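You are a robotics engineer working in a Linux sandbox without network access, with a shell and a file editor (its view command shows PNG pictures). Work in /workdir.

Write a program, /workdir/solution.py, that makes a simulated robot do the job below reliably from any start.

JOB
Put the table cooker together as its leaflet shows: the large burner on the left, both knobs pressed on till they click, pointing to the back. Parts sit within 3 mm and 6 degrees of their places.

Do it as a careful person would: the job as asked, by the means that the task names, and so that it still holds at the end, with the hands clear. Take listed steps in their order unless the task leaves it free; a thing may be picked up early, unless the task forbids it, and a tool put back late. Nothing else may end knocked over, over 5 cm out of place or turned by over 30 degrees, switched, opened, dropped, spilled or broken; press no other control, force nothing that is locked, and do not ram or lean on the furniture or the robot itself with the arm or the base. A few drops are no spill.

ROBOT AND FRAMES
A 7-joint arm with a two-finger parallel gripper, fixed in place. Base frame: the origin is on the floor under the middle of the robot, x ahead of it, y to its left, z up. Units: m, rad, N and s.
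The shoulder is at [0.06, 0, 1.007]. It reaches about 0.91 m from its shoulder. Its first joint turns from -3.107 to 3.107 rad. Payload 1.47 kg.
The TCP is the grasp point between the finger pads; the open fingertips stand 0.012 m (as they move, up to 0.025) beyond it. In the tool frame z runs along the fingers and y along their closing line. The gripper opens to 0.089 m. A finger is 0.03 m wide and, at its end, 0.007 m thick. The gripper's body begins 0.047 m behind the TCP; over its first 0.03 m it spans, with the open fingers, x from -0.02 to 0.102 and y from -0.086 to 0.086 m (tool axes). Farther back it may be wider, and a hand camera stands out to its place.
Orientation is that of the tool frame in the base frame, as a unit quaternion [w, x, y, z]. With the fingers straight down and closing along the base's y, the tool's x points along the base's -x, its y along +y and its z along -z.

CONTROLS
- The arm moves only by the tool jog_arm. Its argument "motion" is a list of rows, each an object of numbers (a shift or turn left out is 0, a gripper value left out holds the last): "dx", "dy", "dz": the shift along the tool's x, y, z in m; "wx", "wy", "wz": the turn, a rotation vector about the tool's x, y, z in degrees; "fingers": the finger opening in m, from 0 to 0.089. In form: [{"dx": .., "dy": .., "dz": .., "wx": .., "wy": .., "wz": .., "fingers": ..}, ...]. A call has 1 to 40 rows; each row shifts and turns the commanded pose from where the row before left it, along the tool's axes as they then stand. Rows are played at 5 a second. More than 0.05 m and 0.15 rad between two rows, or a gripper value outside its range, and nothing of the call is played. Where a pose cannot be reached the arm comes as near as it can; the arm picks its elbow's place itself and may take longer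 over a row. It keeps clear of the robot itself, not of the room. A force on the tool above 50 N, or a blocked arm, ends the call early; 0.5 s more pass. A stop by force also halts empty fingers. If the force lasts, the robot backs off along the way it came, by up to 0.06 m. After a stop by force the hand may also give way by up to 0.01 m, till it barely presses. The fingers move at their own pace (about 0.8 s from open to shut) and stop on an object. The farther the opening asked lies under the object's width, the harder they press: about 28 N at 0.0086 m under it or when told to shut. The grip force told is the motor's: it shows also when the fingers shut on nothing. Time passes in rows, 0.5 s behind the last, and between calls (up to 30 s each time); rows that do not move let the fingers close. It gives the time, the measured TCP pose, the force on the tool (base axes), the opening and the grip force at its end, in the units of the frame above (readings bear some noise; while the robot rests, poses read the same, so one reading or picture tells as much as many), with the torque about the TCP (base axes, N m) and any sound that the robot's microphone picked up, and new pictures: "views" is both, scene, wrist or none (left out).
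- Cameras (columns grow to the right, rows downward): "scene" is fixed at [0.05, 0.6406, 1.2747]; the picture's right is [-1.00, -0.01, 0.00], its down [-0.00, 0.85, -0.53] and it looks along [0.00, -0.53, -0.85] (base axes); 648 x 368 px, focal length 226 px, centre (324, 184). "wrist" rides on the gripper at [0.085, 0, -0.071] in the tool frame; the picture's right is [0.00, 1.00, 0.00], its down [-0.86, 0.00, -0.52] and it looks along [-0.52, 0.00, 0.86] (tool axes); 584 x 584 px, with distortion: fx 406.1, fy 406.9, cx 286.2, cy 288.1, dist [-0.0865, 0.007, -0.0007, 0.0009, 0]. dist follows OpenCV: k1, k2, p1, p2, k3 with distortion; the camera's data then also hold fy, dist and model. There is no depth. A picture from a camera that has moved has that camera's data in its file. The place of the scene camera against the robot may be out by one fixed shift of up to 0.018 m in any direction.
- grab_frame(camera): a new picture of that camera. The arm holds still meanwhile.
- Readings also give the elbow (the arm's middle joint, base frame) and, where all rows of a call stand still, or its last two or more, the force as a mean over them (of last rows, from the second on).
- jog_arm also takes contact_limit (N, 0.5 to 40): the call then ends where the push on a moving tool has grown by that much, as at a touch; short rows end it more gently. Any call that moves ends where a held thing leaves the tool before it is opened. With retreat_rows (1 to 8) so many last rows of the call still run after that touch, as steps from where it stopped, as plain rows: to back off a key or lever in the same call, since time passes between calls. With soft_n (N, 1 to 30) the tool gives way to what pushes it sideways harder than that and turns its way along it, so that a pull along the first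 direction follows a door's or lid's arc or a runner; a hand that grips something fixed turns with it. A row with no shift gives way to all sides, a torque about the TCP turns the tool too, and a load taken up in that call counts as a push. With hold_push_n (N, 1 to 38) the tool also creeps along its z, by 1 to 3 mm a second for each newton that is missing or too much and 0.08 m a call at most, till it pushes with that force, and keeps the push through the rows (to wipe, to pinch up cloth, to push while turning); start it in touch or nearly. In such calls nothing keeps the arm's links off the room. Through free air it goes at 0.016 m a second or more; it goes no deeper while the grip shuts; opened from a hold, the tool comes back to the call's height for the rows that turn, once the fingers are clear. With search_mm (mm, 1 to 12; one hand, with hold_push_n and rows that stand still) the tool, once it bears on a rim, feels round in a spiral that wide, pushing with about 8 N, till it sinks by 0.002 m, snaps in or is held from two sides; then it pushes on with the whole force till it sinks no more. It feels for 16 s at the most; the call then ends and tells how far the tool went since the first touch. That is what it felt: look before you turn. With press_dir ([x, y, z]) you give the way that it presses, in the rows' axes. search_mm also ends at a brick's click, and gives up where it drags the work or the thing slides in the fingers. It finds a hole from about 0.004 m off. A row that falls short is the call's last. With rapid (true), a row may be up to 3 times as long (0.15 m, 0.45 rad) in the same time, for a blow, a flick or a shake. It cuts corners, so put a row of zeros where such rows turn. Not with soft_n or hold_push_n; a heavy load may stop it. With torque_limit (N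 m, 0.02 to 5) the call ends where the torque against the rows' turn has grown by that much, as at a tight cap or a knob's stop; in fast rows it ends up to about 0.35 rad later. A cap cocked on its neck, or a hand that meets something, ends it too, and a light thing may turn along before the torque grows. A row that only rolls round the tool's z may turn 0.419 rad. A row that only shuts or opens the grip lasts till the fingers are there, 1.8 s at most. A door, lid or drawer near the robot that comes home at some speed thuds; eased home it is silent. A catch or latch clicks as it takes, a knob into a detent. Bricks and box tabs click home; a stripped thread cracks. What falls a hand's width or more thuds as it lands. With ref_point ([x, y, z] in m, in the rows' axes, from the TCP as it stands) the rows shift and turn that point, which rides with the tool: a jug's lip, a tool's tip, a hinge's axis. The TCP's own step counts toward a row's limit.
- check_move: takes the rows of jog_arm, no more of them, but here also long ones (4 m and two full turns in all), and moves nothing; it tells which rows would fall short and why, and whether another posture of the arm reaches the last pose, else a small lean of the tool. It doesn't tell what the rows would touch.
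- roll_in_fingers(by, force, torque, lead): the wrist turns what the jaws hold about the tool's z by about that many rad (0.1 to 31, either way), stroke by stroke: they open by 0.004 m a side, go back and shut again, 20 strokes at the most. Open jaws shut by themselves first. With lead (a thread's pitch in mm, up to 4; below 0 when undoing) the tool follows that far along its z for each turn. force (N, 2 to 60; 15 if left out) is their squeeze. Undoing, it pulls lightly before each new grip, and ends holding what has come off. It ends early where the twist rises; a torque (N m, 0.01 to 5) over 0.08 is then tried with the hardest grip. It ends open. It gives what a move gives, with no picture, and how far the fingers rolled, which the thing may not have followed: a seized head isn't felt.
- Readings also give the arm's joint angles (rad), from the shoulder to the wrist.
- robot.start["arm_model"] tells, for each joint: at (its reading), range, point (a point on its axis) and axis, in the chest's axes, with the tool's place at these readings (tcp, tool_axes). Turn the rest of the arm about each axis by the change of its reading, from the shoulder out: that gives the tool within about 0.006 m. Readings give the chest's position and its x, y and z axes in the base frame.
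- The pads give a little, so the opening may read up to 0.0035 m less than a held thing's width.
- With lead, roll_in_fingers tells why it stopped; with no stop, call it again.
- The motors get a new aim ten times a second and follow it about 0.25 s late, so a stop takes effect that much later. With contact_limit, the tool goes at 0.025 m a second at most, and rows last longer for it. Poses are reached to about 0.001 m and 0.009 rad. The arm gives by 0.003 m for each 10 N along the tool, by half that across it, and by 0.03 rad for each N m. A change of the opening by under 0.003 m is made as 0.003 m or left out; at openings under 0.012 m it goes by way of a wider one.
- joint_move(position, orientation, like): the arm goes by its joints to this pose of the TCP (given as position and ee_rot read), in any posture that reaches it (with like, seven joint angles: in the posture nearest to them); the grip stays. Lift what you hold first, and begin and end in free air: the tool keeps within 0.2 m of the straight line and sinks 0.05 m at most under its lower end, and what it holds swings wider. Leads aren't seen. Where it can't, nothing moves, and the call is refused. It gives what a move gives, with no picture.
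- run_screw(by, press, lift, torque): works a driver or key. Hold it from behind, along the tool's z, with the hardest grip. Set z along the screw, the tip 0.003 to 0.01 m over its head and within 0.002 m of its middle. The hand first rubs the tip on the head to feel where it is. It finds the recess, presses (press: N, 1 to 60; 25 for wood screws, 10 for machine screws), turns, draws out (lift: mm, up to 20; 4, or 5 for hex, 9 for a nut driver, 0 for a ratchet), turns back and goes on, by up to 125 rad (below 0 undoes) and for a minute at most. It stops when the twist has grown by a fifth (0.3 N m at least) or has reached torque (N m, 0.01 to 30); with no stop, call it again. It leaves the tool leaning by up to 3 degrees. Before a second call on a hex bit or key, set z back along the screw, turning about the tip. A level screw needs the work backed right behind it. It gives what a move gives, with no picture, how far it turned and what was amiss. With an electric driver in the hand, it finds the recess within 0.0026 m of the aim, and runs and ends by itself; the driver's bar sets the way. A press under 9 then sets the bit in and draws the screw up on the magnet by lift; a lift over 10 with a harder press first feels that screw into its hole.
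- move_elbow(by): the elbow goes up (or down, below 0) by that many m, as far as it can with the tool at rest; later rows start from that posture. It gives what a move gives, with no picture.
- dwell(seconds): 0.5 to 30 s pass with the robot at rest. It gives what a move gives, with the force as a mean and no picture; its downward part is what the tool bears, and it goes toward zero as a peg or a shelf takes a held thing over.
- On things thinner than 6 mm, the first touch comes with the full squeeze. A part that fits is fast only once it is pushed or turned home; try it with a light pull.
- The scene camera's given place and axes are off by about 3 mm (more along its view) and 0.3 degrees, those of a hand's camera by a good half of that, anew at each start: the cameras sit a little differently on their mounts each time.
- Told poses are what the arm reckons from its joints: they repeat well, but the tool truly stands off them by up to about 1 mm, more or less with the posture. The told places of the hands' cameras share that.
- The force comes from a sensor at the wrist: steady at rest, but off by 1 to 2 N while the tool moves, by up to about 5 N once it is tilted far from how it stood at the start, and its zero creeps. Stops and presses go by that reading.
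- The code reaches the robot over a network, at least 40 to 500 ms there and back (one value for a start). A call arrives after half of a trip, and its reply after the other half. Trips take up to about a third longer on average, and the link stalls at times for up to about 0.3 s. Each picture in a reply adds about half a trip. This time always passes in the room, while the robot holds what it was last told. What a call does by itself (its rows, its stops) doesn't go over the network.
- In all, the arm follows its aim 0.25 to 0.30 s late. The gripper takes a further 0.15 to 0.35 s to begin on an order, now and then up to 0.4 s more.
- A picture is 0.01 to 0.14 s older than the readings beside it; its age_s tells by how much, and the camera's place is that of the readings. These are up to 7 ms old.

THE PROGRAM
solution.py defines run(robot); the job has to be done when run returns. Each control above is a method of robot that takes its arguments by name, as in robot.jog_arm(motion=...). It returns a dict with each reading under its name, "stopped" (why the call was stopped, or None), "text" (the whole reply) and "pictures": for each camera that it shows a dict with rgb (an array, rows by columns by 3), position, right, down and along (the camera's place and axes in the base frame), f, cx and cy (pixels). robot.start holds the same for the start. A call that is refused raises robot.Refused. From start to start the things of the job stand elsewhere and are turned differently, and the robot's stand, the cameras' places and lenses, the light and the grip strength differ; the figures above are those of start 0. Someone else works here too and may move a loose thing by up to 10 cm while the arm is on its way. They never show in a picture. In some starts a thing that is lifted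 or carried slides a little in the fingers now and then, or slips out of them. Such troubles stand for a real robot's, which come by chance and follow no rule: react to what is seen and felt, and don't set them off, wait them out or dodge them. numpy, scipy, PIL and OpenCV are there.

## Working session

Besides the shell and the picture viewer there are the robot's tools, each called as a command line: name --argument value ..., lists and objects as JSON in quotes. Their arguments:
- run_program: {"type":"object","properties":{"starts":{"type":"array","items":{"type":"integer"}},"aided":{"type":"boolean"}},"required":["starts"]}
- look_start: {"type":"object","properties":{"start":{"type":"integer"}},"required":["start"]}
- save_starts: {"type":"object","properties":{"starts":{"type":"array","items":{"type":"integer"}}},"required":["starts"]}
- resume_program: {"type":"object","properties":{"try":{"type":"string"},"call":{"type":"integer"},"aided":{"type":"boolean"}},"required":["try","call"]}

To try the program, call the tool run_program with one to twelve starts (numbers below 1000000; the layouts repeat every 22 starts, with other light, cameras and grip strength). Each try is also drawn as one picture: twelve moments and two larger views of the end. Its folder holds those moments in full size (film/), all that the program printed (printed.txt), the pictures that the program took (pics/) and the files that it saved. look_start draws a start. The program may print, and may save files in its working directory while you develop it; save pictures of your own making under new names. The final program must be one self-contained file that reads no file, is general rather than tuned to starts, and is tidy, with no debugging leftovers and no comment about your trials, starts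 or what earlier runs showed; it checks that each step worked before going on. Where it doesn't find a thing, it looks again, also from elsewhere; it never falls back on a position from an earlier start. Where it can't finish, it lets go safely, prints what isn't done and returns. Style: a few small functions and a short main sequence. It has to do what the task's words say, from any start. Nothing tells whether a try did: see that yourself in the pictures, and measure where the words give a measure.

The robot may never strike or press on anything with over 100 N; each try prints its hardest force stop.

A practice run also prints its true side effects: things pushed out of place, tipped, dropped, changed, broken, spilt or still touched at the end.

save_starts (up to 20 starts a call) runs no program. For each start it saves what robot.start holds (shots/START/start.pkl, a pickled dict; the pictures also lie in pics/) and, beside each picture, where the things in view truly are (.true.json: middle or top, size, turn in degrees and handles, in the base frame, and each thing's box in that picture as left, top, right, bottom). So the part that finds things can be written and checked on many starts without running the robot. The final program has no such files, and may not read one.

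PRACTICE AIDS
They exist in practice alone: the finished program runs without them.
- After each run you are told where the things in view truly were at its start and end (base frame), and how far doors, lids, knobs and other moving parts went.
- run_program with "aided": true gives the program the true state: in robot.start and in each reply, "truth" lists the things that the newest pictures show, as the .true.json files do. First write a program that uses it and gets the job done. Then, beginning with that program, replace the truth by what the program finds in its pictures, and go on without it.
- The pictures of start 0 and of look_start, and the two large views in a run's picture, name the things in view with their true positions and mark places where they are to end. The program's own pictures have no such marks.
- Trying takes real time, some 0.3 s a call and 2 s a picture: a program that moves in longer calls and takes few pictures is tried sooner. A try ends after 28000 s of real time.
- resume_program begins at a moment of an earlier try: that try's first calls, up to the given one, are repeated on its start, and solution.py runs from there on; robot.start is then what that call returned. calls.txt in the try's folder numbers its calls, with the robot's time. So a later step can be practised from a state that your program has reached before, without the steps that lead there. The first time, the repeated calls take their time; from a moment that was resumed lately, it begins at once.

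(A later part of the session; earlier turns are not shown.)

```bash
cd /workdir && cat src/[a-y]_*.py | diff - solution.py; sed -n 1,420p solution.py
```

```text
692,694c692,693
<     if part is not SUPPORT:
<         steep = np.linspace(*(part.rests or (42 * DEG, 76 * DEG)), 3)
<         leans += [(lean, way) for lean in steep for way in range(0, 360, 24)]
---
>     if part.rests:
>         leans += [(lean, way) for lean in np.linspace(*part.rests, 3) for way in range(0, 360, 24)]
"""Assemble the table cooker in the order of its leaflet.

Everything is found with the wrist camera: colour suggests where a part may be, and the
outline of the part's model is then fitted to the edges in the pictures.
Poses are 4x4 matrices in the base frame unless said otherwise.
"""
from dataclasses import dataclass, replace
from functools import cached_property

import cv2
import numpy as np
from numpy.linalg import inv, norm
from scipy.spatial.transform import Rotation

MM = 0.001
DEG = np.pi / 180
X, Y, Z = np.eye(3)


# ---------------------------------------------------------------- geometry

def unit(v):
    return v / (norm(v, axis=-1, keepdims=True) + 1e-12)


def shift(offset):
    T = np.eye(4)
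    T[:3, 3] = offset
    return T


def turn(vector):
    T = np.eye(4)
    T[:3, :3] = Rotation.from_rotvec(vector).as_matrix()
    return T


def twist(six):
    return shift(six[:3]) @ turn(six[3:])


def untwist(T):
    return np.r_[T[:3, 3], Rotation.from_matrix(T[:3, :3]).as_rotvec()]


def apply(T, points):
    return np.asarray(points) @ T[:3, :3].T + T[:3, 3]


def tilt(T):
    return np.arccos(np.clip(T[2, 2], -1, 1))


def near(A, B, distance, angle):
    miss = untwist(inv(A) @ B)
    return norm(miss[:3]) < distance and norm(miss[3:]) < angle


class Solid:
    """A union of rings (r0, r1, z0, z1, fillet[, x, y]) and boxes (x0, x1, y0, y1, z0, z1, fillet), in mm.

    Its shade is -1 if it is darker than what lies round it and 1 if it is lighter; a mark is a solid on its top.
    """

    def __init__(self, rings=(), boxes=(), shade=0, mark=None, step=3 * MM):
        self.shade, self.mark = shade, mark
        self.rings = np.array([(*ring, 0, 0)[:7] for ring in rings], float).reshape(-1, 7) * MM
        self.boxes = np.array(boxes, float).reshape(-1, 7) * MM
        edges = np.vstack([self._ring_edges(ring, step) for ring in self.rings]
                          + [self._box_edges(box, step) for box in self.boxes])
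        self.spine, self.tangent, self.outward, self.fillet = np.split(edges, [3, 6, 9], axis=1)
        self.skin = self.spine + self.fillet * self.outward
        self.centre = (self.skin.min(0) + self.skin.max(0)) / 2

    @staticmethod
    def _ring_edges(ring, step):
        r0, r1, z0, z1, fillet, x, y = ring
        corners = {}
        for r, side in [(r0 + fillet, -1), (r1 - fillet, 1)][int(r0 == 0):]:
            for z, end in (z0 + fillet, -1), (z1 - fillet, 1):
                corners[round(r, 6), round(z, 6)] = side, end
        rows = [(x, y, z, *Z, *X, r1) for z in np.arange(z0 + fillet + step / 2, z1 - fillet - step / 2, step)]
        for (r, z), (side, end) in corners.items():
            for a in np.linspace(0, 2 * np.pi, int(np.clip(2 * np.pi * r / step, 20, 72)), endpoint=False):
                c, s = np.cos(a), np.sin(a)
                rows.append((x + r * c, y + r * s, z, -s, c, 0, *unit(np.array([side * c, side * s, end])), fillet))
        return rows

    @staticmethod
    def _box_edges(box, step):
        ends = np.round([box[0:6:2] + box[6], box[1:6:2] - box[6]], 6).T
        rows = []
        for k, axis in enumerate(np.eye(3)):
            along = np.linspace(*ends[k], int(np.ptp(ends[k]) / step) + 2)[1:-1]
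            grid = np.meshgrid(*[along if j == k else np.unique(ends[j]) for j in range(3)])
            for p in np.stack(grid, -1).reshape(-1, 3):
                rows.append((*p, *axis, *unit(np.sign(p - ends.mean(1)) * (1 - axis)), box[6]))
        return np.reshape(rows, (-1, 10))

    def distance(self, p):
        """Signed distance of points from the surface."""
        x, y, z = np.moveaxis(p, -1, 0)
        best = box_distance(self.boxes, p)
        for r0, r1, z0, z1, fillet, cx, cy in self.rings:
            r = np.hypot(x - cx, y - cy)
            a = (np.maximum(r - r1, r0 - r) if r0 else r - r1) + fillet
            b = np.maximum(z - z1, z0 - z) + fillet
            gap = np.hypot(np.maximum(a, 0), np.maximum(b, 0)) + np.minimum(np.maximum(a, b), 0)
            best = np.minimum(best, gap - fillet)
        return best

    def _clear(self, points, rays, *stages):
        """Which of the rays miss the solid at all the given distances (mm) from their points."""
        clear = np.ones(len(points), bool)
        for steps in stages:
            probes = points[clear, None] + rays[clear, None] * (np.array(steps) * MM)[:, None]
            clear[clear] = self.distance(probes).min(1) > 0
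        return clear

    def outline(self, eye):
        """The silhouettes and creases seen from eye, as rows of point, tangent, worth and shade."""
        rays = unit(eye - self.spine)
        across = unit(np.cross(self.tangent, rays))
        ahead = [1, 4, 6, 9, 12, 15], range(18, 70, 4)
        creases, rows, ones = self.fillet[:, 0] < 3 * MM, [], np.ones(len(rays))
        for side in (1, -1):
            free = self._clear(self.spine + side * (self.fillet + 0.3 * MM) * across, rays, [-2, 0, 2, -5], *ahead)
            rim = self.spine + side * self.fillet * across
            rows.append(np.c_[rim, side * self.tangent, ones, self.shade * ones][free])
            creases &= ~free
        creases[creases] = self._clear((self.skin + 0.3 * MM * self.outward)[creases], rays[creases], [0, 2], *ahead)
        rows.append(np.c_[self.skin, self.tangent, 0.4 * ones, 0 * ones][creases])
        if self.mark and unit(eye - self.mark.centre)[2] > 0.3:
            rows.append(self.mark.outline(eye))
        return np.vstack(rows)


def box_distance(boxes, p):
    best = np.full(p.shape[:-1], np.inf)
    for box in boxes:
        a, b, c = (np.maximum(p[..., k] - box[2 * k + 1], box[2 * k] - p[..., k]) + box[6] for k in range(3))
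        outside = np.sqrt(np.maximum(a, 0) ** 2 + np.maximum(b, 0) ** 2 + np.maximum(c, 0) ** 2)
        best = np.minimum(best, outside + np.minimum(np.maximum(a, np.maximum(b, c)), 0) - box[6])
    return best


def boxes_hide(boxes, eye, points):
    """Which points lie behind one of the boxes, seen from eye."""
    rays = (points - eye + 1e-9).T
    a, b = (boxes[:, 0:6:2] - eye)[..., None] / rays, (boxes[:, 1:6:2] - eye)[..., None] / rays
    enter, leave = np.minimum(a, b).max(1), np.maximum(a, b).min(1)
    return ((enter < leave) & (enter < 1) & (enter > 0)).any(0)


# ---------------------------------------------------------------- the cooker, its parts and the gripper

# The cooker's frame lies on its top, midway between the burners; x is to the right, y to the back.
BURNERS = np.array([[-97, 0, 0], [97, 0, 0]]) * MM
SPINDLES = np.array([[-40, -99, 0], [40, -99, 0]]) * MM
SOCKETS = np.array([burner + np.array([x, y, 0]) * 48.08 * MM for burner in BURNERS for x in (-1, 1) for y in (-1, 1)])
SOCKET_SHAPES = Solid([(0, 9, 0, 6.4, 0.8, x, y) for x, y, _ in SOCKETS / MM], shade=-1)
FITTINGS = Solid([(0, 9, 0, 6.4, 0.8, x, y) for x, y, _ in SOCKETS / MM]
                 + [(13.5, 21, 0, 15, 0.5, x, y) for x, y, _ in BURNERS / MM]
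                 + [(0, r, 0, top, 0.5, x, y) for x, y, _ in SPINDLES / MM for r, top in ((7, 7.5), (3, 16))])
FURNITURE = np.array([[-190, 190, -128, 86, -100, 0, 0],  # the cooker's case
                      [-450, 450, -239, 96, -100, -66, 0],  # the board
                      [-900, 900, -500, 500, -200, -78, 0],  # the table
                      [-900, 900, 185, 500, -100, 200, 0]]) * MM  # where the leaflets stand
USUAL_TOP_HEIGHT = 0.82

SHOULDER = np.array([0.06, 0.0, 1.007])
CAMERA = np.array([0.085, 0.0, -0.071])
FULL_OPENING = 0.089
PLAY = 0.010  # how much wider than a part the fingers are opened


def fingertip(opening):
    """How far the fingertips stand beyond the TCP: the fingers swing on links of 55 mm."""
    return np.sqrt(0.055 ** 2 - (opening / 2 - 0.009) ** 2) - 0.030


def gripper_boxes(opening):
    """The fingers, their links, the palm and the camera, in the tool frame."""
    gap, tip = opening / 2 / MM, fingertip(opening) / MM
    boxes = [(-15, 15, *sorted((side * gap, side * (gap + 8))), tip - 42, tip, 0) for side in (-1, 1)]
    boxes += [(-17, 17, *sorted((side * gap, side * (gap + 26))), -50, tip - 40, 0) for side in (-1, 1)]
    boxes += [(-23, 23, -gap - 45, gap + 45, -80, -45, 0), (-44, 44, -68, 68, -200, -75, 0),
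              (20, 105, -28, 28, -110, -45, 0)]
    return np.array(boxes) * MM


def hold(point, width, cost, pitch=0, slide=0, depth=0, cant=0, spin=0):
    """A way to hold a part (mm, degrees): the tool's pose in the part's frame, the width held and a cost.

    The point lies between the pads, that deep from their tips and slid that far from their middle.
    """
    axes = turn(Z * spin * DEG) @ turn(X * cant * DEG) @ turn(-Y * pitch * DEG) @ turn(X * np.pi)
    tool = shift(np.array(point) * MM) @ axes @ shift([slide * MM, 0, depth * MM - fingertip(width * MM)])
    return tool, width * MM, cost


def upright_holds(width, bottom, slide=8, spins=(0,)):
    """Holds from above in which the fingers' lowest corners stay just over the height bottom."""
    return [hold((0, 0, bottom + 1.3), width, (pitch / 30) ** 2, pitch, slide * np.sign(pitch),
                 -(15 - slide) * np.tan(abs(pitch) * DEG), spin=spin)
            for pitch in (0, 7, 14, 21, 28, -7, -14, -21) for spin in spins]


def sideways_holds(width, height, spins=(0,)):
    """Holds across a disc from all round, for a part that has tipped over."""
    return [hold((0, 0, height), width, 2 + abs(pitch) / 90, pitch, depth=8, spin=spin)
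            for pitch in range(-170, 181, 10) for spin in spins]


@dataclass(eq=False)
class Part:
    name: str
    solid: Solid
    colour: str
    face: tuple  # inner radius, outer radius and height (mm) of the round face that shows from above
    holds: list
    seats: list  # where its origin belongs, in the cooker's frame
    entry: float  # how far above its seat it begins to engage
    symmetry: int = 0  # in how many turns about its axis it looks the same; 0 if it is round
    rests: tuple = ()  # the tilts at which it can lie on its side
    righting: float = 0.0  # a tilt from which it falls back toward upright


def burner_base(size, radius, burner):
    solid = Solid([(0, 12.2, 0, 15, 1.5), (0, radius, 13.3, 23.9, 0.5), (0, 11.1, 22, 40.8, 1.2)],
                  mark=Solid([(0, 7.9, 40.8, 41.2, 0.2)], shade=-1))
    holds = upright_holds(22, 25.5, 4) + sideways_holds(2 * radius, 19)
    return Part(f"{size} burner base", solid, "steel", (9, radius, 24), holds, [burner + 1.7 * MM * Z], 13.5 * MM,
                rests=(np.arctan2(13, radius - 12.5), np.arctan2(15.5, 11 - radius)), righting=68 * DEG)


def flame_ring(size, radius, burner):
    return Part(f"{size} flame ring", Solid([(12.3, radius, 0, 9.8, 0.3)]), "brass", (12, radius, 10),
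                upright_holds(2 * radius, 0.3), [burner + 26 * MM * Z], 17 * MM)


def burner_cap(size, radius, burner):
    return Part(f"{size} burner cap", Solid([(0, radius, 0, 7.5, 0.8)], shade=-1), "black", (0, radius, 8),
                upright_holds(2 * radius, 0), [burner + 36 * MM * Z], 7 * MM)


DISH = Part("drip dish", Solid([(21.8, 44, 0, 2.7, 0.3), (47, 50.6, 11.2, 13.2, 0.8)]), "steel", (22, 50, 10),
            [hold((0, -side * 45.4, 6.3), 6, 0, cant=side * 18) for side in (-1, 1)], list(BURNERS), 15 * MM)
SUPPORT = Part("pan support",
               Solid([(64.6, 70.2, 21.8, 27.4, 2.8)]
                     + [(0, 3.5, 0, 57, 0.5, 68 * x, 68 * y) for x, y in ((1, 0), (0, 1), (-1, 0), (0, -1))],
                     [(*ends, -2.5, 2.5, 46.6, 57.8, 0.5) for ends in ((33, 69), (-69, -33))]
                     + [(-2.5, 2.5, *ends, 46.6, 57.8, 0.5) for ends in ((33, 69), (-69, -33))], shade=-1),
               "black", (65, 70, 25),
               [hold((side * (48 - abs(pitch) / 5), 0, 52), 5, (pitch / 30) ** 2, pitch, depth=9)
                for pitch in range(-24, 73, 8) for side in (-1, 1)]
               + [hold((-61, 0, 52), 7, 6 + (pitch / 30) ** 2, pitch, depth=9) for pitch in (48, 56, 64, 72)],
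               list(BURNERS), 7 * MM, symmetry=4)
BEZEL = Part("knob bezel", Solid([(7.9, 20.9, 0, 7.4, 0.4)]), "steel", (8, 21, 8), upright_holds(41.6, 0),
             list(SPINDLES), 16 * MM)
KNOB = Part("gas knob",
            Solid([(0, 16.9, 0, 8.8, 0.5)], [(-5.6, 5.6, -15.7, 15.7, 4, 26.2, 2.3)], shade=-1,
                  mark=Solid(boxes=[(-1.4, 1.4, 1.8, 14.8, 26.2, 26.6, 0.2)], shade=1, step=MM)),
            "black", (0, 17, 9), upright_holds(12, 9, 0, (90, -90)) + sideways_holds(33.8, 5, (0, 90, 180, -90)),
            list(SPINDLES + 8 * MM * Z), 9 * MM, symmetry=1, rests=(94 * DEG, 124 * DEG), righting=45 * DEG)
LEAFLET_ORDER = [DISH, burner_base("large", 28.6, BURNERS[0]), burner_base("small", 21.6, BURNERS[1]),
                 flame_ring("large", 28.7, BURNERS[0]), flame_ring("small", 21.8, BURNERS[1]),
                 burner_cap("large", 29, BURNERS[0]), burner_cap("small", 22, BURNERS[1]), SUPPORT, BEZEL, KNOB]


# ---------------------------------------------------------------- the arm

def azimuth(point):
    return np.arctan2(point[1], point[0] - SHOULDER[0])


def tool_axes(point, lean=0.0, roll=0.0):
    """The fingers down, leaning away from the robot; without roll the camera is on the far side."""
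    return turn(Z * azimuth(point)) @ turn(-Y * lean) @ turn(X * np.pi) @ turn(Z * roll)


def posture(T):
    """A tool pose as (azimuth, radius, height, lean about x, lean about y, roll)."""
    local = inv(tool_axes(T[:3, 3])) @ T
    swing = unit(np.cross(Z, local[:3, 2])) * tilt(local)
    roll = untwist(turn(-swing) @ local)[5]
    return np.array([azimuth(T[:3, 3]), norm((T[:3, 3] - SHOULDER)[:2]), T[2, 3], *swing[:2], roll])


def from_posture(six):
    angle, radius, height, swing_x, swing_y, roll = six
    point = np.array([SHOULDER[0] + radius * np.cos(angle), radius * np.sin(angle), height])
    return shift(point) @ tool_axes(point) @ turn([swing_x, swing_y, 0]) @ turn(Z * roll)


def spare_reach(T):
    """How much farther the wrist could stretch from the shoulder with the tool at T."""
    wrist = T[:3, 3] - 0.247 * T[:3, 2] - SHOULDER
    along = wrist @ T[:3, 2]
    return 0.648 - np.hypot(norm(wrist - along * T[:3, 2]) - 0.076, along)


def viewpoint(target, distance, roll=0.0, lean=20 * DEG, angle=24 * DEG):
    """A tool pose within reach from which the camera sees the target at that angle from the fingers' line."""
    sight = CAMERA + distance * np.array([-np.sin(angle), 0, np.cos(angle)])
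    for lean in np.arange(lean, 70 * DEG, 3 * DEG):
        T = shift(target) @ tool_axes(target, lean, roll) @ shift(-sight)
        if spare_reach(T) > 0.03:
            break
    return T


class Arm:
    """The robot's controls in terms of poses."""

    def __init__(self, robot):
        self.robot = robot
        self.reading = robot.start
        self.mount = np.eye(4)  # the camera's true pose in the frame that it is told to have
        self.clicked = False

    @property
    def pose(self):
        w, x, y, z = self.reading["ee_rot"]
        return shift(self.reading["position"]) @ turn(Rotation.from_quat([x, y, z, w]).as_rotvec())

    @property
    def opening(self):
        return self.reading["finger_gap"]

    def jog(self, rows, **options):
        """Play the rows; False if they were stopped."""
        for first in range(0, len(rows), 40):
            self.reading = self.robot.jog_arm(motion=rows[first:first + 40], **options)
            self.clicked |= any(sound in self.reading["text"].partition("heard:")[2] for sound in ("snap", "click"))
            if self.reading["stopped"]:
                return False
        return True

    def follow(self, poses, fingers=None, **options):
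        rows = []
        for before, after in zip([self.pose, *poses], poses):
            step = untwist(inv(before) @ after) / [1, 1, 1, DEG, DEG, DEG]
            rows.append(dict(zip(("dx", "dy", "dz", "wx", "wy", "wz"), map(float, step))))
        if fingers is not None:
            rows[0]["fingers"] = float(fingers)
        return self.jog(rows + [{}], **options)

    def line(self, goal, step=0.02, **options):
        """Move straight to the goal."""
        start = self.pose
        way = untwist(inv(start) @ goal)
        count = int(max(norm(way[:3]) / step, norm(way[3:]) / 0.1)) + 1
        return self.follow([start @ twist(way * k / count) for k in range(1, count + 1)], **options)

    def approach(self, goal, way, stages):
        """Come gently to the goal from one way, by stages (mm): each works off what the joints left of the last."""
        for stage in stages:
            step = 1.5 * MM if stage == stages[-1] else 5 * MM
            if not self.line(shift(way * stage * MM) @ goal, step, contact_limit=4):
                return

    def press(self, force, way=0 * X, **options):
        """Push straight down with that force, while sliding along the way."""
        row = dict(zip(("dx", "dy", "dz"), (way @ self.pose[:3, :3] / 5).tolist()))
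        self.jog([row] * 5, hold_push_n=force, press_dir=(-self.pose[2, :3]).tolist(), **options)

    def give_way(self):
        """Take the sideways load off the tool."""
        self.line(shift(np.array(self.reading["wrist_force"]) * [1, 1, 0] * 0.15 * MM) @ self.pose)

    def grip(self, opening):
        self.jog([{"fingers": float(np.clip(opening, 0, FULL_OPENING))}])

    def sweep(self, goals, step=0.035, **options):
        """Move through the goals on arcs round the robot, never rolling the wrist through its stop."""
        poses, start = [], posture(self.pose)
        for goal in goals:
            way = posture(goal) - start
            length = norm(way[:3] * [max(start[1], start[1] + way[1]), 1, 1])
            count = int(max(length / step, (abs(way[0]) + norm(way[3:5]) + abs(way[5])) / 0.13)) + 1
            poses += [from_posture(start + way * k / count) for k in range(1, count + 1)]
            start = start + way
        return self.follow(poses, **options)

    def unfold(self, goal):
        """Go to the goal with the elbow up and the wrist in the middle of its range."""
        x, y, z, w = Rotation.from_matrix(goal[:3, :3]).as_quat()
        try:
            self.reading = self.robot.joint_move(position=goal[:3, 3].tolist(), orientation=[w, x, y, z],
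                                                 like=[float(azimuth(goal[:3, 3])), 0, 0, 1.8, 0, 1.4, 0])
        except self.robot.Refused:
            self.sweep([goal])

    def picture(self):
        self.jog([{}], views="wrist")
        return View(self.reading["pictures"]["wrist"], self.mount, self.pose, self.opening)


# ---------------------------------------------------------------- pictures and model fitting

WIDE, NARROW = (10, 7, 5, 3, 3, 2, 2), (4, 3, 3, 2, 2)  # how far edges are sought in each round of a fit, in pixels


class View:
    """One picture of the wrist camera."""

    def __init__(self, picture, mount, tool, opening):
        axes = Rotation.from_matrix(np.column_stack([picture[k] for k in ("right", "down", "along")]))
        self.told = shift(picture["position"]) @ turn(axes.as_rotvec())
        self.pose = self.told @ mount
        self.tool = tool
        self.lens = np.array([[picture["f"], 0, picture["cx"]], [0, picture["fy"], picture["cy"]], [0, 0, 1]])
        self.dist = np.array(picture["dist"], float)
        self.rgb = cv2.GaussianBlur(np.asarray(picture["rgb"], np.float32), (0, 0), 0.8)
        self.screens = [(tool, gripper_boxes(opening)[:6])]  # (pose, boxes) of what may hide things

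    @property
    def eye(self):
        return self.pose[:3, 3]
```

```bash
cd /workdir && sed -n 420,830p solution.py
```

```text
        return self.pose[:3, 3]

    @cached_property
    def edge_maps(self):
        """For eight directions, how clear an edge of that direction passes near each pixel."""
        dx, dy = (cv2.Sobel(self.rgb, -1, *order, scale=1 / 8) for order in ((1, 0), (0, 1)))
        slopes = np.array([norm(dy * np.cos(a) - dx * np.sin(a), axis=-1) for a in np.arange(8) * np.pi / 8])
        squares = np.maximum(slopes - np.roll(slopes, 4, axis=0), 0) ** 2
        return np.array([cv2.GaussianBlur(cv2.dilate(s / (s + 36), np.ones((3, 3))), (0, 0), 2) for s in squares])

    def project(self, points):
        q = (points - self.eye) @ self.pose[:3, :3]
        x, y = np.moveaxis(np.clip(q[..., :2] / np.maximum(q[..., 2:], 1e-4), -1.3, 1.3), -1, 0)
        k1, k2, p1, p2, k3 = self.dist
        r = x * x + y * y
        f = 1 + r * (k1 + r * (k2 + r * k3))
        u, v = x * f + 2 * p1 * x * y + p2 * (r + 2 * x * x), y * f + p1 * (r + 2 * y * y) + 2 * p2 * x * y
        return np.stack([u, v], -1) * self.lens.diagonal()[:2] + self.lens[:2, 2]

    def on_level(self, pixels, height):
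        """Where the pixels' rays meet a level plane."""
        xy = cv2.undistortPoints(np.reshape(pixels, (-1, 1, 2)).astype(float), self.lens, self.dist)[:, 0]
        rays = np.c_[xy, np.ones(len(xy))] @ self.pose[:3, :3].T
        return self.eye + rays * (height - self.eye[2]) / rays[:, 2:]

    def sample(self, pixels):
        u, v = np.moveaxis(np.float32(pixels), -1, 0)
        colour = cv2.remap(self.rgb, u, v, cv2.INTER_LINEAR, borderMode=cv2.BORDER_REPLICATE) if u.size else u
        return colour.reshape(*u.shape, 3)

    def shows(self, points):
        pixels = self.project(points)
        seen = np.array(((pixels > 4) & (pixels < np.array(self.rgb.shape[1::-1]) - 5)).all(-1))
        for frame, boxes in self.screens:
            local = inv(frame)
            seen[seen] = ~boxes_hide(boxes, apply(local, self.eye), apply(local, points[seen]))
        return seen


def find_edges(view, points, tangents, shades, reach):
    """Search across each outline point for an edge.

    Gives the way to the edge in pixels, how that changes as the point moves, and the edge's clearness (0 to 1).
    """
    pixels = view.project(points)
    along = unit(view.project(points + MM * tangents) - pixels)
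    across = along[:, ::-1] * [1, -1]
    normals = unit(np.cross(tangents, points - view.eye))
    gain = ((view.project(points + MM * normals) - pixels) * across).sum(1, keepdims=True) / MM
    steps = np.arange(-np.ceil(reach) - 2, np.ceil(reach) + 2.1, 0.5)
    lines = pixels[:, None] + steps[:, None] * across[:, None]
    colour = sum(view.sample(lines + k * along[:, None]) for k in (-1.2, 0, 1.2)) / 3
    change = (colour[:, 4:] - colour[:, :-4]) / 2
    slope = norm(change, axis=-1) * (change.sum(-1) * gain * shades[:, None] >= 0)
    before, here, after, steps = slope[:, :-2], slope[:, 1:-1], slope[:, 2:], steps[3:-3]
    merit = (here >= after) * (here > before) * here * np.exp(-0.5 * (steps / reach) ** 2)
    best = np.arange(len(points)), merit.argmax(1)
    a, b, c = before[best], here[best], after[best]
    way = steps[best[1]] + 0.25 * np.clip((a - c) / np.minimum(a - 2 * b + c, -1e-6), -1, 1)
    return way, gain * normals, (merit[best] > 0) * b * b / (b * b + 36)


def match_outline(view, solid, T, reach):
    """Match the solid's outline at T with the picture: points, gradients, ways, weights and the share that fits."""
    outline = solid.outline(apply(inv(T), view.eye))
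    outline = outline[view.shows(apply(T, outline[:, :3]))]
    if len(outline) < 12:
        return np.zeros((0, 3)), np.zeros((0, 3)), np.zeros(0), np.zeros(0), 0.0
    points, tangents, worth = apply(T, outline[:, :3]), outline[:, 3:6] @ T[:3, :3].T, outline[:, 6]
    way, gradient, clearness = find_edges(view, points, tangents, outline[:, 7], reach)
    weight = worth ** (reach / 2) * clearness / (1 + (2 * way / reach) ** 2) * min(1.0, 80 / worth.sum())
    return points, gradient, way, weight, np.average(clearness * np.exp(-0.5 * way ** 2), weights=worth)


def best_shift(solid, T, views, shifts):
    """The pose, moved by one of the shifts, at which the outline follows the most edges, and its rough score."""
    scores = np.zeros(len(shifts))
    for view in views:
        outline = solid.outline(apply(inv(T), view.eye))
        outline = outline[view.shows(apply(T, outline[:, :3]))]
        outline = outline[::len(outline) // 60 + 1]
        points = apply(T, outline[:, :3])
        along = view.project(points + MM * outline[:, 3:6] @ T[:3, :3].T) - view.project(points)
        direction = np.rint(np.arctan2(along[:, 1], along[:, 0]) * 8 / np.pi).astype(int) % 8
        pixels = np.rint(view.project(points + shifts[:, None])).clip(0, np.array(view.rgb.shape[1::-1]) - 1)
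        u, v = np.moveaxis(pixels.astype(int), -1, 0)
        scores += view.edge_maps[direction, v, u] @ outline[:, 6] / max(outline[:, 6].sum(), 15)
    return shift(shifts[scores.argmax()]) @ T, scores.max()


def best_first(pairs):
    """Pairs of a candidate and its score, sorted by the score."""
    return sorted(pairs, key=lambda pair: -pair[1])


def jacobian(frame, points, gradient):
    """How the pixels move with a twist of the points in the given frame."""
    gradient = gradient @ frame[:3, :3]
    return np.c_[gradient, np.cross(apply(inv(frame), points), gradient)]


def fit(solid, guess, views, spread, reaches=WIDE, pivot=None):
    """The pose near the guess at which the outline fits best, and how well (0 to 1).

    The spread tells how sure the guess is, in mm and degrees along the axes of the pivot (the solid's middle).
    """
    prior = np.diag((np.array(spread) * [MM, MM, MM, DEG, DEG, DEG]) ** -2.0)
    middle = shift(solid.centre) if pivot is None else pivot
    T = guess
    for reach in reaches:
        matrix, vector = prior.copy(), -prior @ untwist(inv(guess @ middle) @ T @ middle)
        shares = []
        for view in views:
            points, gradient, way, weight, share = match_outline(view, solid, T, reach)
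            J = jacobian(T @ middle, points, gradient)
            matrix += J.T @ (J * weight[:, None])
            vector += J.T @ (weight * way)
            shares.append(share)
        T = T @ middle @ twist(np.linalg.solve(matrix, vector)) @ inv(middle)
    return T, float(np.mean(shares))


# ---------------------------------------------------------------- finding the cooker

def dark_spots(view):
    """Pixels of small, round, dark things on a bright ground."""
    grey = view.rgb.mean(2)
    ground = cv2.morphologyEx(grey, cv2.MORPH_CLOSE, np.ones((35, 35), np.uint8))
    contours, _ = cv2.findContours((grey < 0.55 * ground).astype(np.uint8), cv2.RETR_LIST, cv2.CHAIN_APPROX_NONE)
    circles = [(cv2.minEnclosingCircle(c), cv2.contourArea(cv2.convexHull(c))) for c in contours]
    return np.array([centre for (centre, r), area in circles if 5 < r < 16 and area > 0.55 * np.pi * r * r])


def spot_cooker(view):
    """The cooker's rough pose from the pattern of its eight rubber sockets, or None."""
    spots = dark_spots(view)
    if len(spots) < len(SOCKETS):
        return None
    spots = view.on_level(spots, USUAL_TOP_HEIGHT) @ [1, 1j, 0]
    pattern = SOCKETS @ [1, 1j, 0]
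    best, least = None, 3 * MM
    for first in spots:
        for last in spots:
            factor = (last - first) / (pattern[-1] - pattern[0])
            middle = (first + last) / 2
            facing_robot = (1j * factor * np.conj(middle)).real > 0
            if 0.8 < abs(factor) < 1.25 and facing_robot:
                miss = np.abs((middle + factor * pattern)[:, None] - spots).min(1).mean()
                if miss < least:
                    best, least = (middle, factor), miss
    if best is None:
        return None
    middle, factor = best
    centre = view.eye + (np.array([middle.real, middle.imag, USUAL_TOP_HEIGHT]) - view.eye) / abs(factor)
    return shift(centre - 3 * MM * Z) @ turn(Z * np.angle(factor))


def calibrate(cooker, views, height_spread):
    """Fit the cooker's pose and the camera's mount to the sockets in all views."""
    prior = np.diag((np.array([20, 20, height_spread, 0.02, 0.02, 10, 2, 2, 3, 0.3, 0.3, 0.3])
                     * np.tile([MM, MM, MM, DEG, DEG, DEG], 2)) ** -2.0)
    mount = np.eye(4)
    for reach in (12, 12, 10, 8, 6, 4, 3, 2, 2):
        matrix, vector, shares = prior.copy(), -prior @ np.r_[np.zeros(6), untwist(mount)], []
        for view in views:
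            view.pose = view.told @ mount
            points, gradient, way, weight, share = match_outline(view, SOCKET_SHAPES, cooker, reach)
            J = np.c_[jacobian(cooker, points, gradient), -jacobian(view.pose, points, gradient)]
            matrix += J.T @ (J * weight[:, None])
            vector += J.T @ (weight * way)
            shares.append(share)
        step = np.linalg.solve(matrix, vector)
        cooker, mount = cooker @ twist(step[:6]), mount @ twist(step[6:])
    return cooker, mount, min(shares)


# ---------------------------------------------------------------- finding the parts

FLAT, LOOSE = (6, 6, 0.1, 0.05, 0.05, 20), (6, 6, 6, 15, 15, 20)


@dataclass(eq=False)
class Thing:
    part: Part
    pose: np.ndarray
    score: float = 1.0

    @property
    def centre(self):
        return apply(self.pose, self.part.solid.centre)

    @property
    def points(self):
        return apply(self.pose, self.part.solid.skin)


def ground(x, y):
    """The height of the case, the board or the table, in the cooker's frame."""
    return np.select([(x > box[0]) & (x < box[1]) & (y > box[2]) & (y < box[3]) for box in FURNITURE[:2]],
                     FURNITURE[:2, 5], FURNITURE[2, 5])


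def off_seats(points):
    """Which points of the cooker's frame lie away from the burners' mounts and the spindles."""
    return norm(points[..., None, :2] - np.vstack([BURNERS, SPINDLES])[:, :2], axis=-1).min(-1) > 20 * MM


def colours(rgb, wood):
    """Which samples may be brass, black or steel, judged against the board's wood."""
    r, g, b = np.moveaxis(np.log(rgb / wood + 0.02), -1, 0)
    brass = b - g < -0.2
    steel = (b - g > 0.1) & (g - r - 0.6 * (b - g) < 0.115) & (g > -0.95)
    return {"brass": brass, "black": (g < -0.6) & ~brass, "steel": steel, "bright": g > 0.12}


def likely_places(view, parts, cooker, wood):
    """Where the picture shows a round patch of a part's size and colour, as things lying flat."""
    x, y = np.meshgrid(np.arange(-600, 600, 2) * MM, np.arange(-330, 190, 2) * MM)
    grid = apply(cooker, np.dstack([x, y, ground(x, y) + 12 * MM]))
    seen = view.shows(grid)
    masks = colours(view.sample(view.project(grid)), wood)
    masks["steel"] &= ~(masks["bright"] & (ground(x, y) == 0))
    other = np.uint8(masks["brass"] | masks["black"] | masks["steel"] | ~seen)
    beyond = cv2.morphologyEx(np.pad(other, 55, constant_values=1), cv2.MORPH_OPEN, np.ones((55, 55)))[55:-55, 55:-55]
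    seen &= (beyond == 0) | (ground(x, y) > FURNITURE[2, 5])
    radii = 2 * np.hypot(*np.mgrid[-45:46, -45:46])
    height = view.eye[2] - grid[..., 2].min()
    for part in parts:
        inner, outer = np.array(part.face[:2]) * height / (height - (part.face[2] - 12) * MM)
        face = (radii >= inner) & (radii <= outer)
        around = (radii > outer + 3) & (radii < outer + 8)
        match = cv2.filter2D(np.float32(masks[part.colour] & seen), -1, face / face.sum() - around / around.sum(),
                             borderType=cv2.BORDER_CONSTANT)
        match = cv2.GaussianBlur(match, (0, 0), 0.7)
        for i, j in np.argwhere((match > 0.2) & (match == cv2.dilate(match, np.ones((21, 21))))):
            point = view.on_level(view.project(grid[i, j]), grid[i, j, 2] + (part.face[2] - 12) * MM)[0]
            yield Thing(part, cooker @ shift(apply(inv(cooker), point) - part.face[2] * MM * Z), match[i, j])


def likely_outline(lead, views, cooker):
    """Where round the lead the part, lying flat, would follow the most edges, whatever its colour."""
    x, y = np.meshgrid(*(apply(inv(cooker), lead.centre)[:2, None] + np.arange(-80, 81, 2) * MM))
    spots = np.dstack([x, y, ground(x, y)]).reshape(-1, 3)
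    shifts = apply(cooker, spots[off_seats(spots)]) - lead.pose[:3, 3]
    return Thing(lead.part, *best_shift(lead.part.solid, lead.pose, views, shifts))


def distinct(things, apart=15 * MM):
    """The things, best first, without those that lie at the place of a better one."""
    kept = []
    for thing in sorted(things, key=lambda thing: -thing.score):
        if all(norm((thing.centre - other.centre)[:2]) > apart for other in kept):
            kept.append(thing)
    return kept


def flat_poses(lead):
    part = lead.part
    spins = np.arange(0, 360, 36) / part.symmetry if part.symmetry else [0]
    return [lead.pose @ turn(Z * spin * DEG) for spin in spins]


def on_ground(part, pose, cooker):
    """The pose moved up or down until the part touches the ground."""
    x, y, z = apply(inv(cooker) @ pose, part.solid.skin).T
    return shift(Z * (ground(x, y) - z).max()) @ pose


def leaning_poses(lead, views, cooker):
    """The few ways to lean or lie near the lead that the pictures' edges support best."""
    part, middle = lead.part, shift(lead.part.solid.centre)
    leans = [(0, 0)] + [(lean * DEG, way) for lean in (7, 15, 27) for way in range(0, 360, 45)]
    if part.rests:
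        leans += [(lean, way) for lean in np.linspace(*part.rests, 3) for way in range(0, 360, 24)]
    sight = sum(view.eye - lead.centre for view in views)
    across = range(-21, 22, 3)
    shifts = np.array([(x, y, 0) + sight * up / sight[2] for x in across for y in across for up in (-4, 0, 4)]) * MM
    guesses = [on_ground(part, shift(lead.centre) @ turn(lean * np.array([np.cos(way * DEG), np.sin(way * DEG), 0]))
                         @ shift(-lead.pose[:3, 3]) @ pose @ inv(middle), cooker)
               for pose in flat_poses(lead) for lean, way in leans]
    rough = best_first(best_shift(part.solid, guess, views, shifts) for guess in guesses)
    return [pose for pose, _ in rough[:8]]


def best_fit(part, guesses, spread, views, cooker, wood):
    """Fit the part from the best of the guesses; score it by its edges, its colour and how it meets the ground."""
    if len(guesses) > 3:
        rough = best_first(fit(part.solid, guess, views, spread, reaches)
                           for guess in guesses for reaches in ((12, 8, 4), (5, 4, 4)))
        guesses = [pose for pose, _ in rough[:3]]
    things = []
    for guess in guesses:
        pose, share = best_first(fit(part.solid, guess, views, spread, reaches) for reaches in (WIDE, NARROW))[0]
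        inside = apply(pose, part.solid.skin - 2.5 * MM * part.solid.outward)
        hits = [colours(view.sample(view.project(inside)), wood)[part.colour] & view.shows(inside) for view in views]
        gap = box_distance(FURNITURE, apply(inv(cooker) @ pose, part.solid.skin)).min()
        resting = np.interp(gap / MM, [-9, -4, 3, 8], [0.3, 1, 1, 0.85])
        if abs(gap) < 4 * MM:
            sight = unit(sum(view.eye - pose[:3, 3] for view in views))
            pose = shift(-gap * sight / sight[2]) @ pose
        things.append(Thing(part, pose, share * min(1.0, 0.55 + np.mean(hits, axis=1).max()) * resting))
    return max(things, key=lambda thing: thing.score)


def right_end_up(thing, views, cooker, wood):
    """A tipped part has much the same outline either way up; its mark tells the ends apart."""
    part, middle = thing.part, shift(thing.part.solid.centre)
    poses = thing.pose, thing.pose @ middle @ turn(X * np.pi) @ inv(middle)
    ways = [best_fit(part, [pose], LOOSE, views, cooker, wood) for pose in poses]
    return max(ways, key=lambda way: way.score + 0.2 * fit(part.solid.mark, way.pose, views, [0.5] * 6, (2, 2))[1])


def recognise(lead, views, cooker, wood):
    """The best of all the ways in which the part may lie near the lead."""
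    part = lead.part
    flat = best_fit(part, flat_poses(lead), FLAT, views, cooker, wood)
    leaning = best_fit(part, [flat.pose] + leaning_poses(lead, views, cooker), LOOSE, views, cooker, wood)
    if part.rests:
        leaning = right_end_up(leaning, views, cooker, wood)
    return leaning if leaning.score > flat.score + 0.12 else flat


def leads_in(views, parts, cooker, wood):
    """Places worth a close look, the likeliest first."""
    places = [place for view in views for place in likely_places(view, parts, cooker, wood)
              if off_seats(apply(inv(cooker), place.centre))]
    places = [place for part in parts for place in distinct(p for p in places if p.part is part)[:8]]
    fits = [best_fit(place.part, flat_poses(place), FLAT, [view for view in views if view.shows(place.centre)] or views,
                     cooker, wood) for place in places]
    sure = distinct(thing for thing in fits if thing.score > 0.6)
    ranked = best_first((place, place.score + thing.score) for place, thing in zip(places, fits))
    return sure + [place for place, _ in ranked if all(norm(place.centre - thing.centre) > 25 * MM for thing in sure)]


def wood_colour(views, cooker):
    x, y = np.meshgrid(np.r_[-440:-250:10, 250:440:10] * MM, np.arange(-220, 80, 10) * MM)
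    board = apply(cooker, np.dstack([x, y, ground(x, y)]))
    return np.median(np.vstack([view.sample(view.project(board))[view.shows(board)] for view in views]), axis=0)


def clutter_in(views, point, cooker, wood, but):
    """Points over the board near a place at which all the views show something else than wood or table."""
    centre = apply(inv(cooker), point)
    x, y, height = np.meshgrid(centre[0] + np.arange(-130, 131, 4) * MM, centre[1] + np.arange(-130, 131, 4) * MM,
                               np.arange(6, 55, 12) * MM)
    points = apply(cooker, np.stack([x, y, ground(x, y) + height], -1)[(ground(x, y) < 0) & (y > -0.26)])
    points = points[views[0].shows(points)]
    for view in views:
        masks = colours(view.sample(view.project(points)), wood)
        points = points[masks["brass"] | masks["black"] | masks["steel"] | ~view.shows(points)]
        hull = cv2.convexHull(np.float32(view.project(but.points)))
        points = points[[cv2.pointPolygonTest(hull, pixel, True) < -6 for pixel in view.project(points).tolist()]]
    return points


# ---------------------------------------------------------------- choosing how to hold a part

BACK_OFF = shift(-0.035 * Z)
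EDGES = Solid(boxes=FURNITURE[:2] / MM, step=4 * MM).skin


@dataclass
class Move:
    """How a part gets from one pose to another, with the tool at hold in the part's frame."""
    part: Part
    start: np.ndarray
    goal: np.ndarray
    hold: np.ndarray
    width: float


@dataclass
class Scene:
    """What the gripper has to keep clear of: points on known things, and points where something seems to lie."""
    cooker: np.ndarray
    known: np.ndarray
    clutter: np.ndarray
    free_height: float


def in_hand(move, view):
    """The pose of the held part, which may have slid or swung between the pads, and how well it fits."""
    solid, pads = move.part.solid, move.hold @ shift(fingertip(move.width) * Z)
    firm = fit(solid, view.tool @ inv(move.hold), [view], (1, 0.2, 0.1, 0.3, 0.3, 0.5), NARROW, pads)
    slides = np.array([(x, 0, z) for x in range(-10, 11) for z in range(-6, 15, 2)]) * MM @ view.tool[:3, :3].T
    swung = [view.tool @ shift(fingertip(move.width) * Z) @ turn(Y * swing * DEG) @ inv(pads)
             for swing in range(-36, 37, 3)]
    rough = best_first(best_shift(solid, guess, [view], slides) for guess in swung)
    slid = best_first(fit(solid, guess, [view], (4, 0.2, 4, 2, 8, 1), WIDE, pads) for guess, _ in rough[:5])[0]
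    return slid if slid[1] > firm[1] + 0.1 else firm


def corners(boxes):
    return np.array([(x, y, z) for box in boxes for x in box[0:2] for y in box[2:4] for z in box[4:6]])


def spun(pose, part):
    """The poses that look the same as this one."""
    count = part.symmetry or 24
    return [pose @ turn(Z * 2 * np.pi * k / count) for k in range(count)]


def raised(tool, points, height):
    """The tool, lifted until the points that ride with it are at that height or above."""
    return shift(Z * max(0.0, height - apply(tool, points)[:, 2].min())) @ tool


def strain(tool, lift):
    """How awkward a pose is for the arm, there and lifted; infinite if out of its range."""
    least, most = sorted([spare_reach(tool), spare_reach(shift(Z * lift) @ tool)])
    _, _, _, *swing, roll = posture(tool)
```

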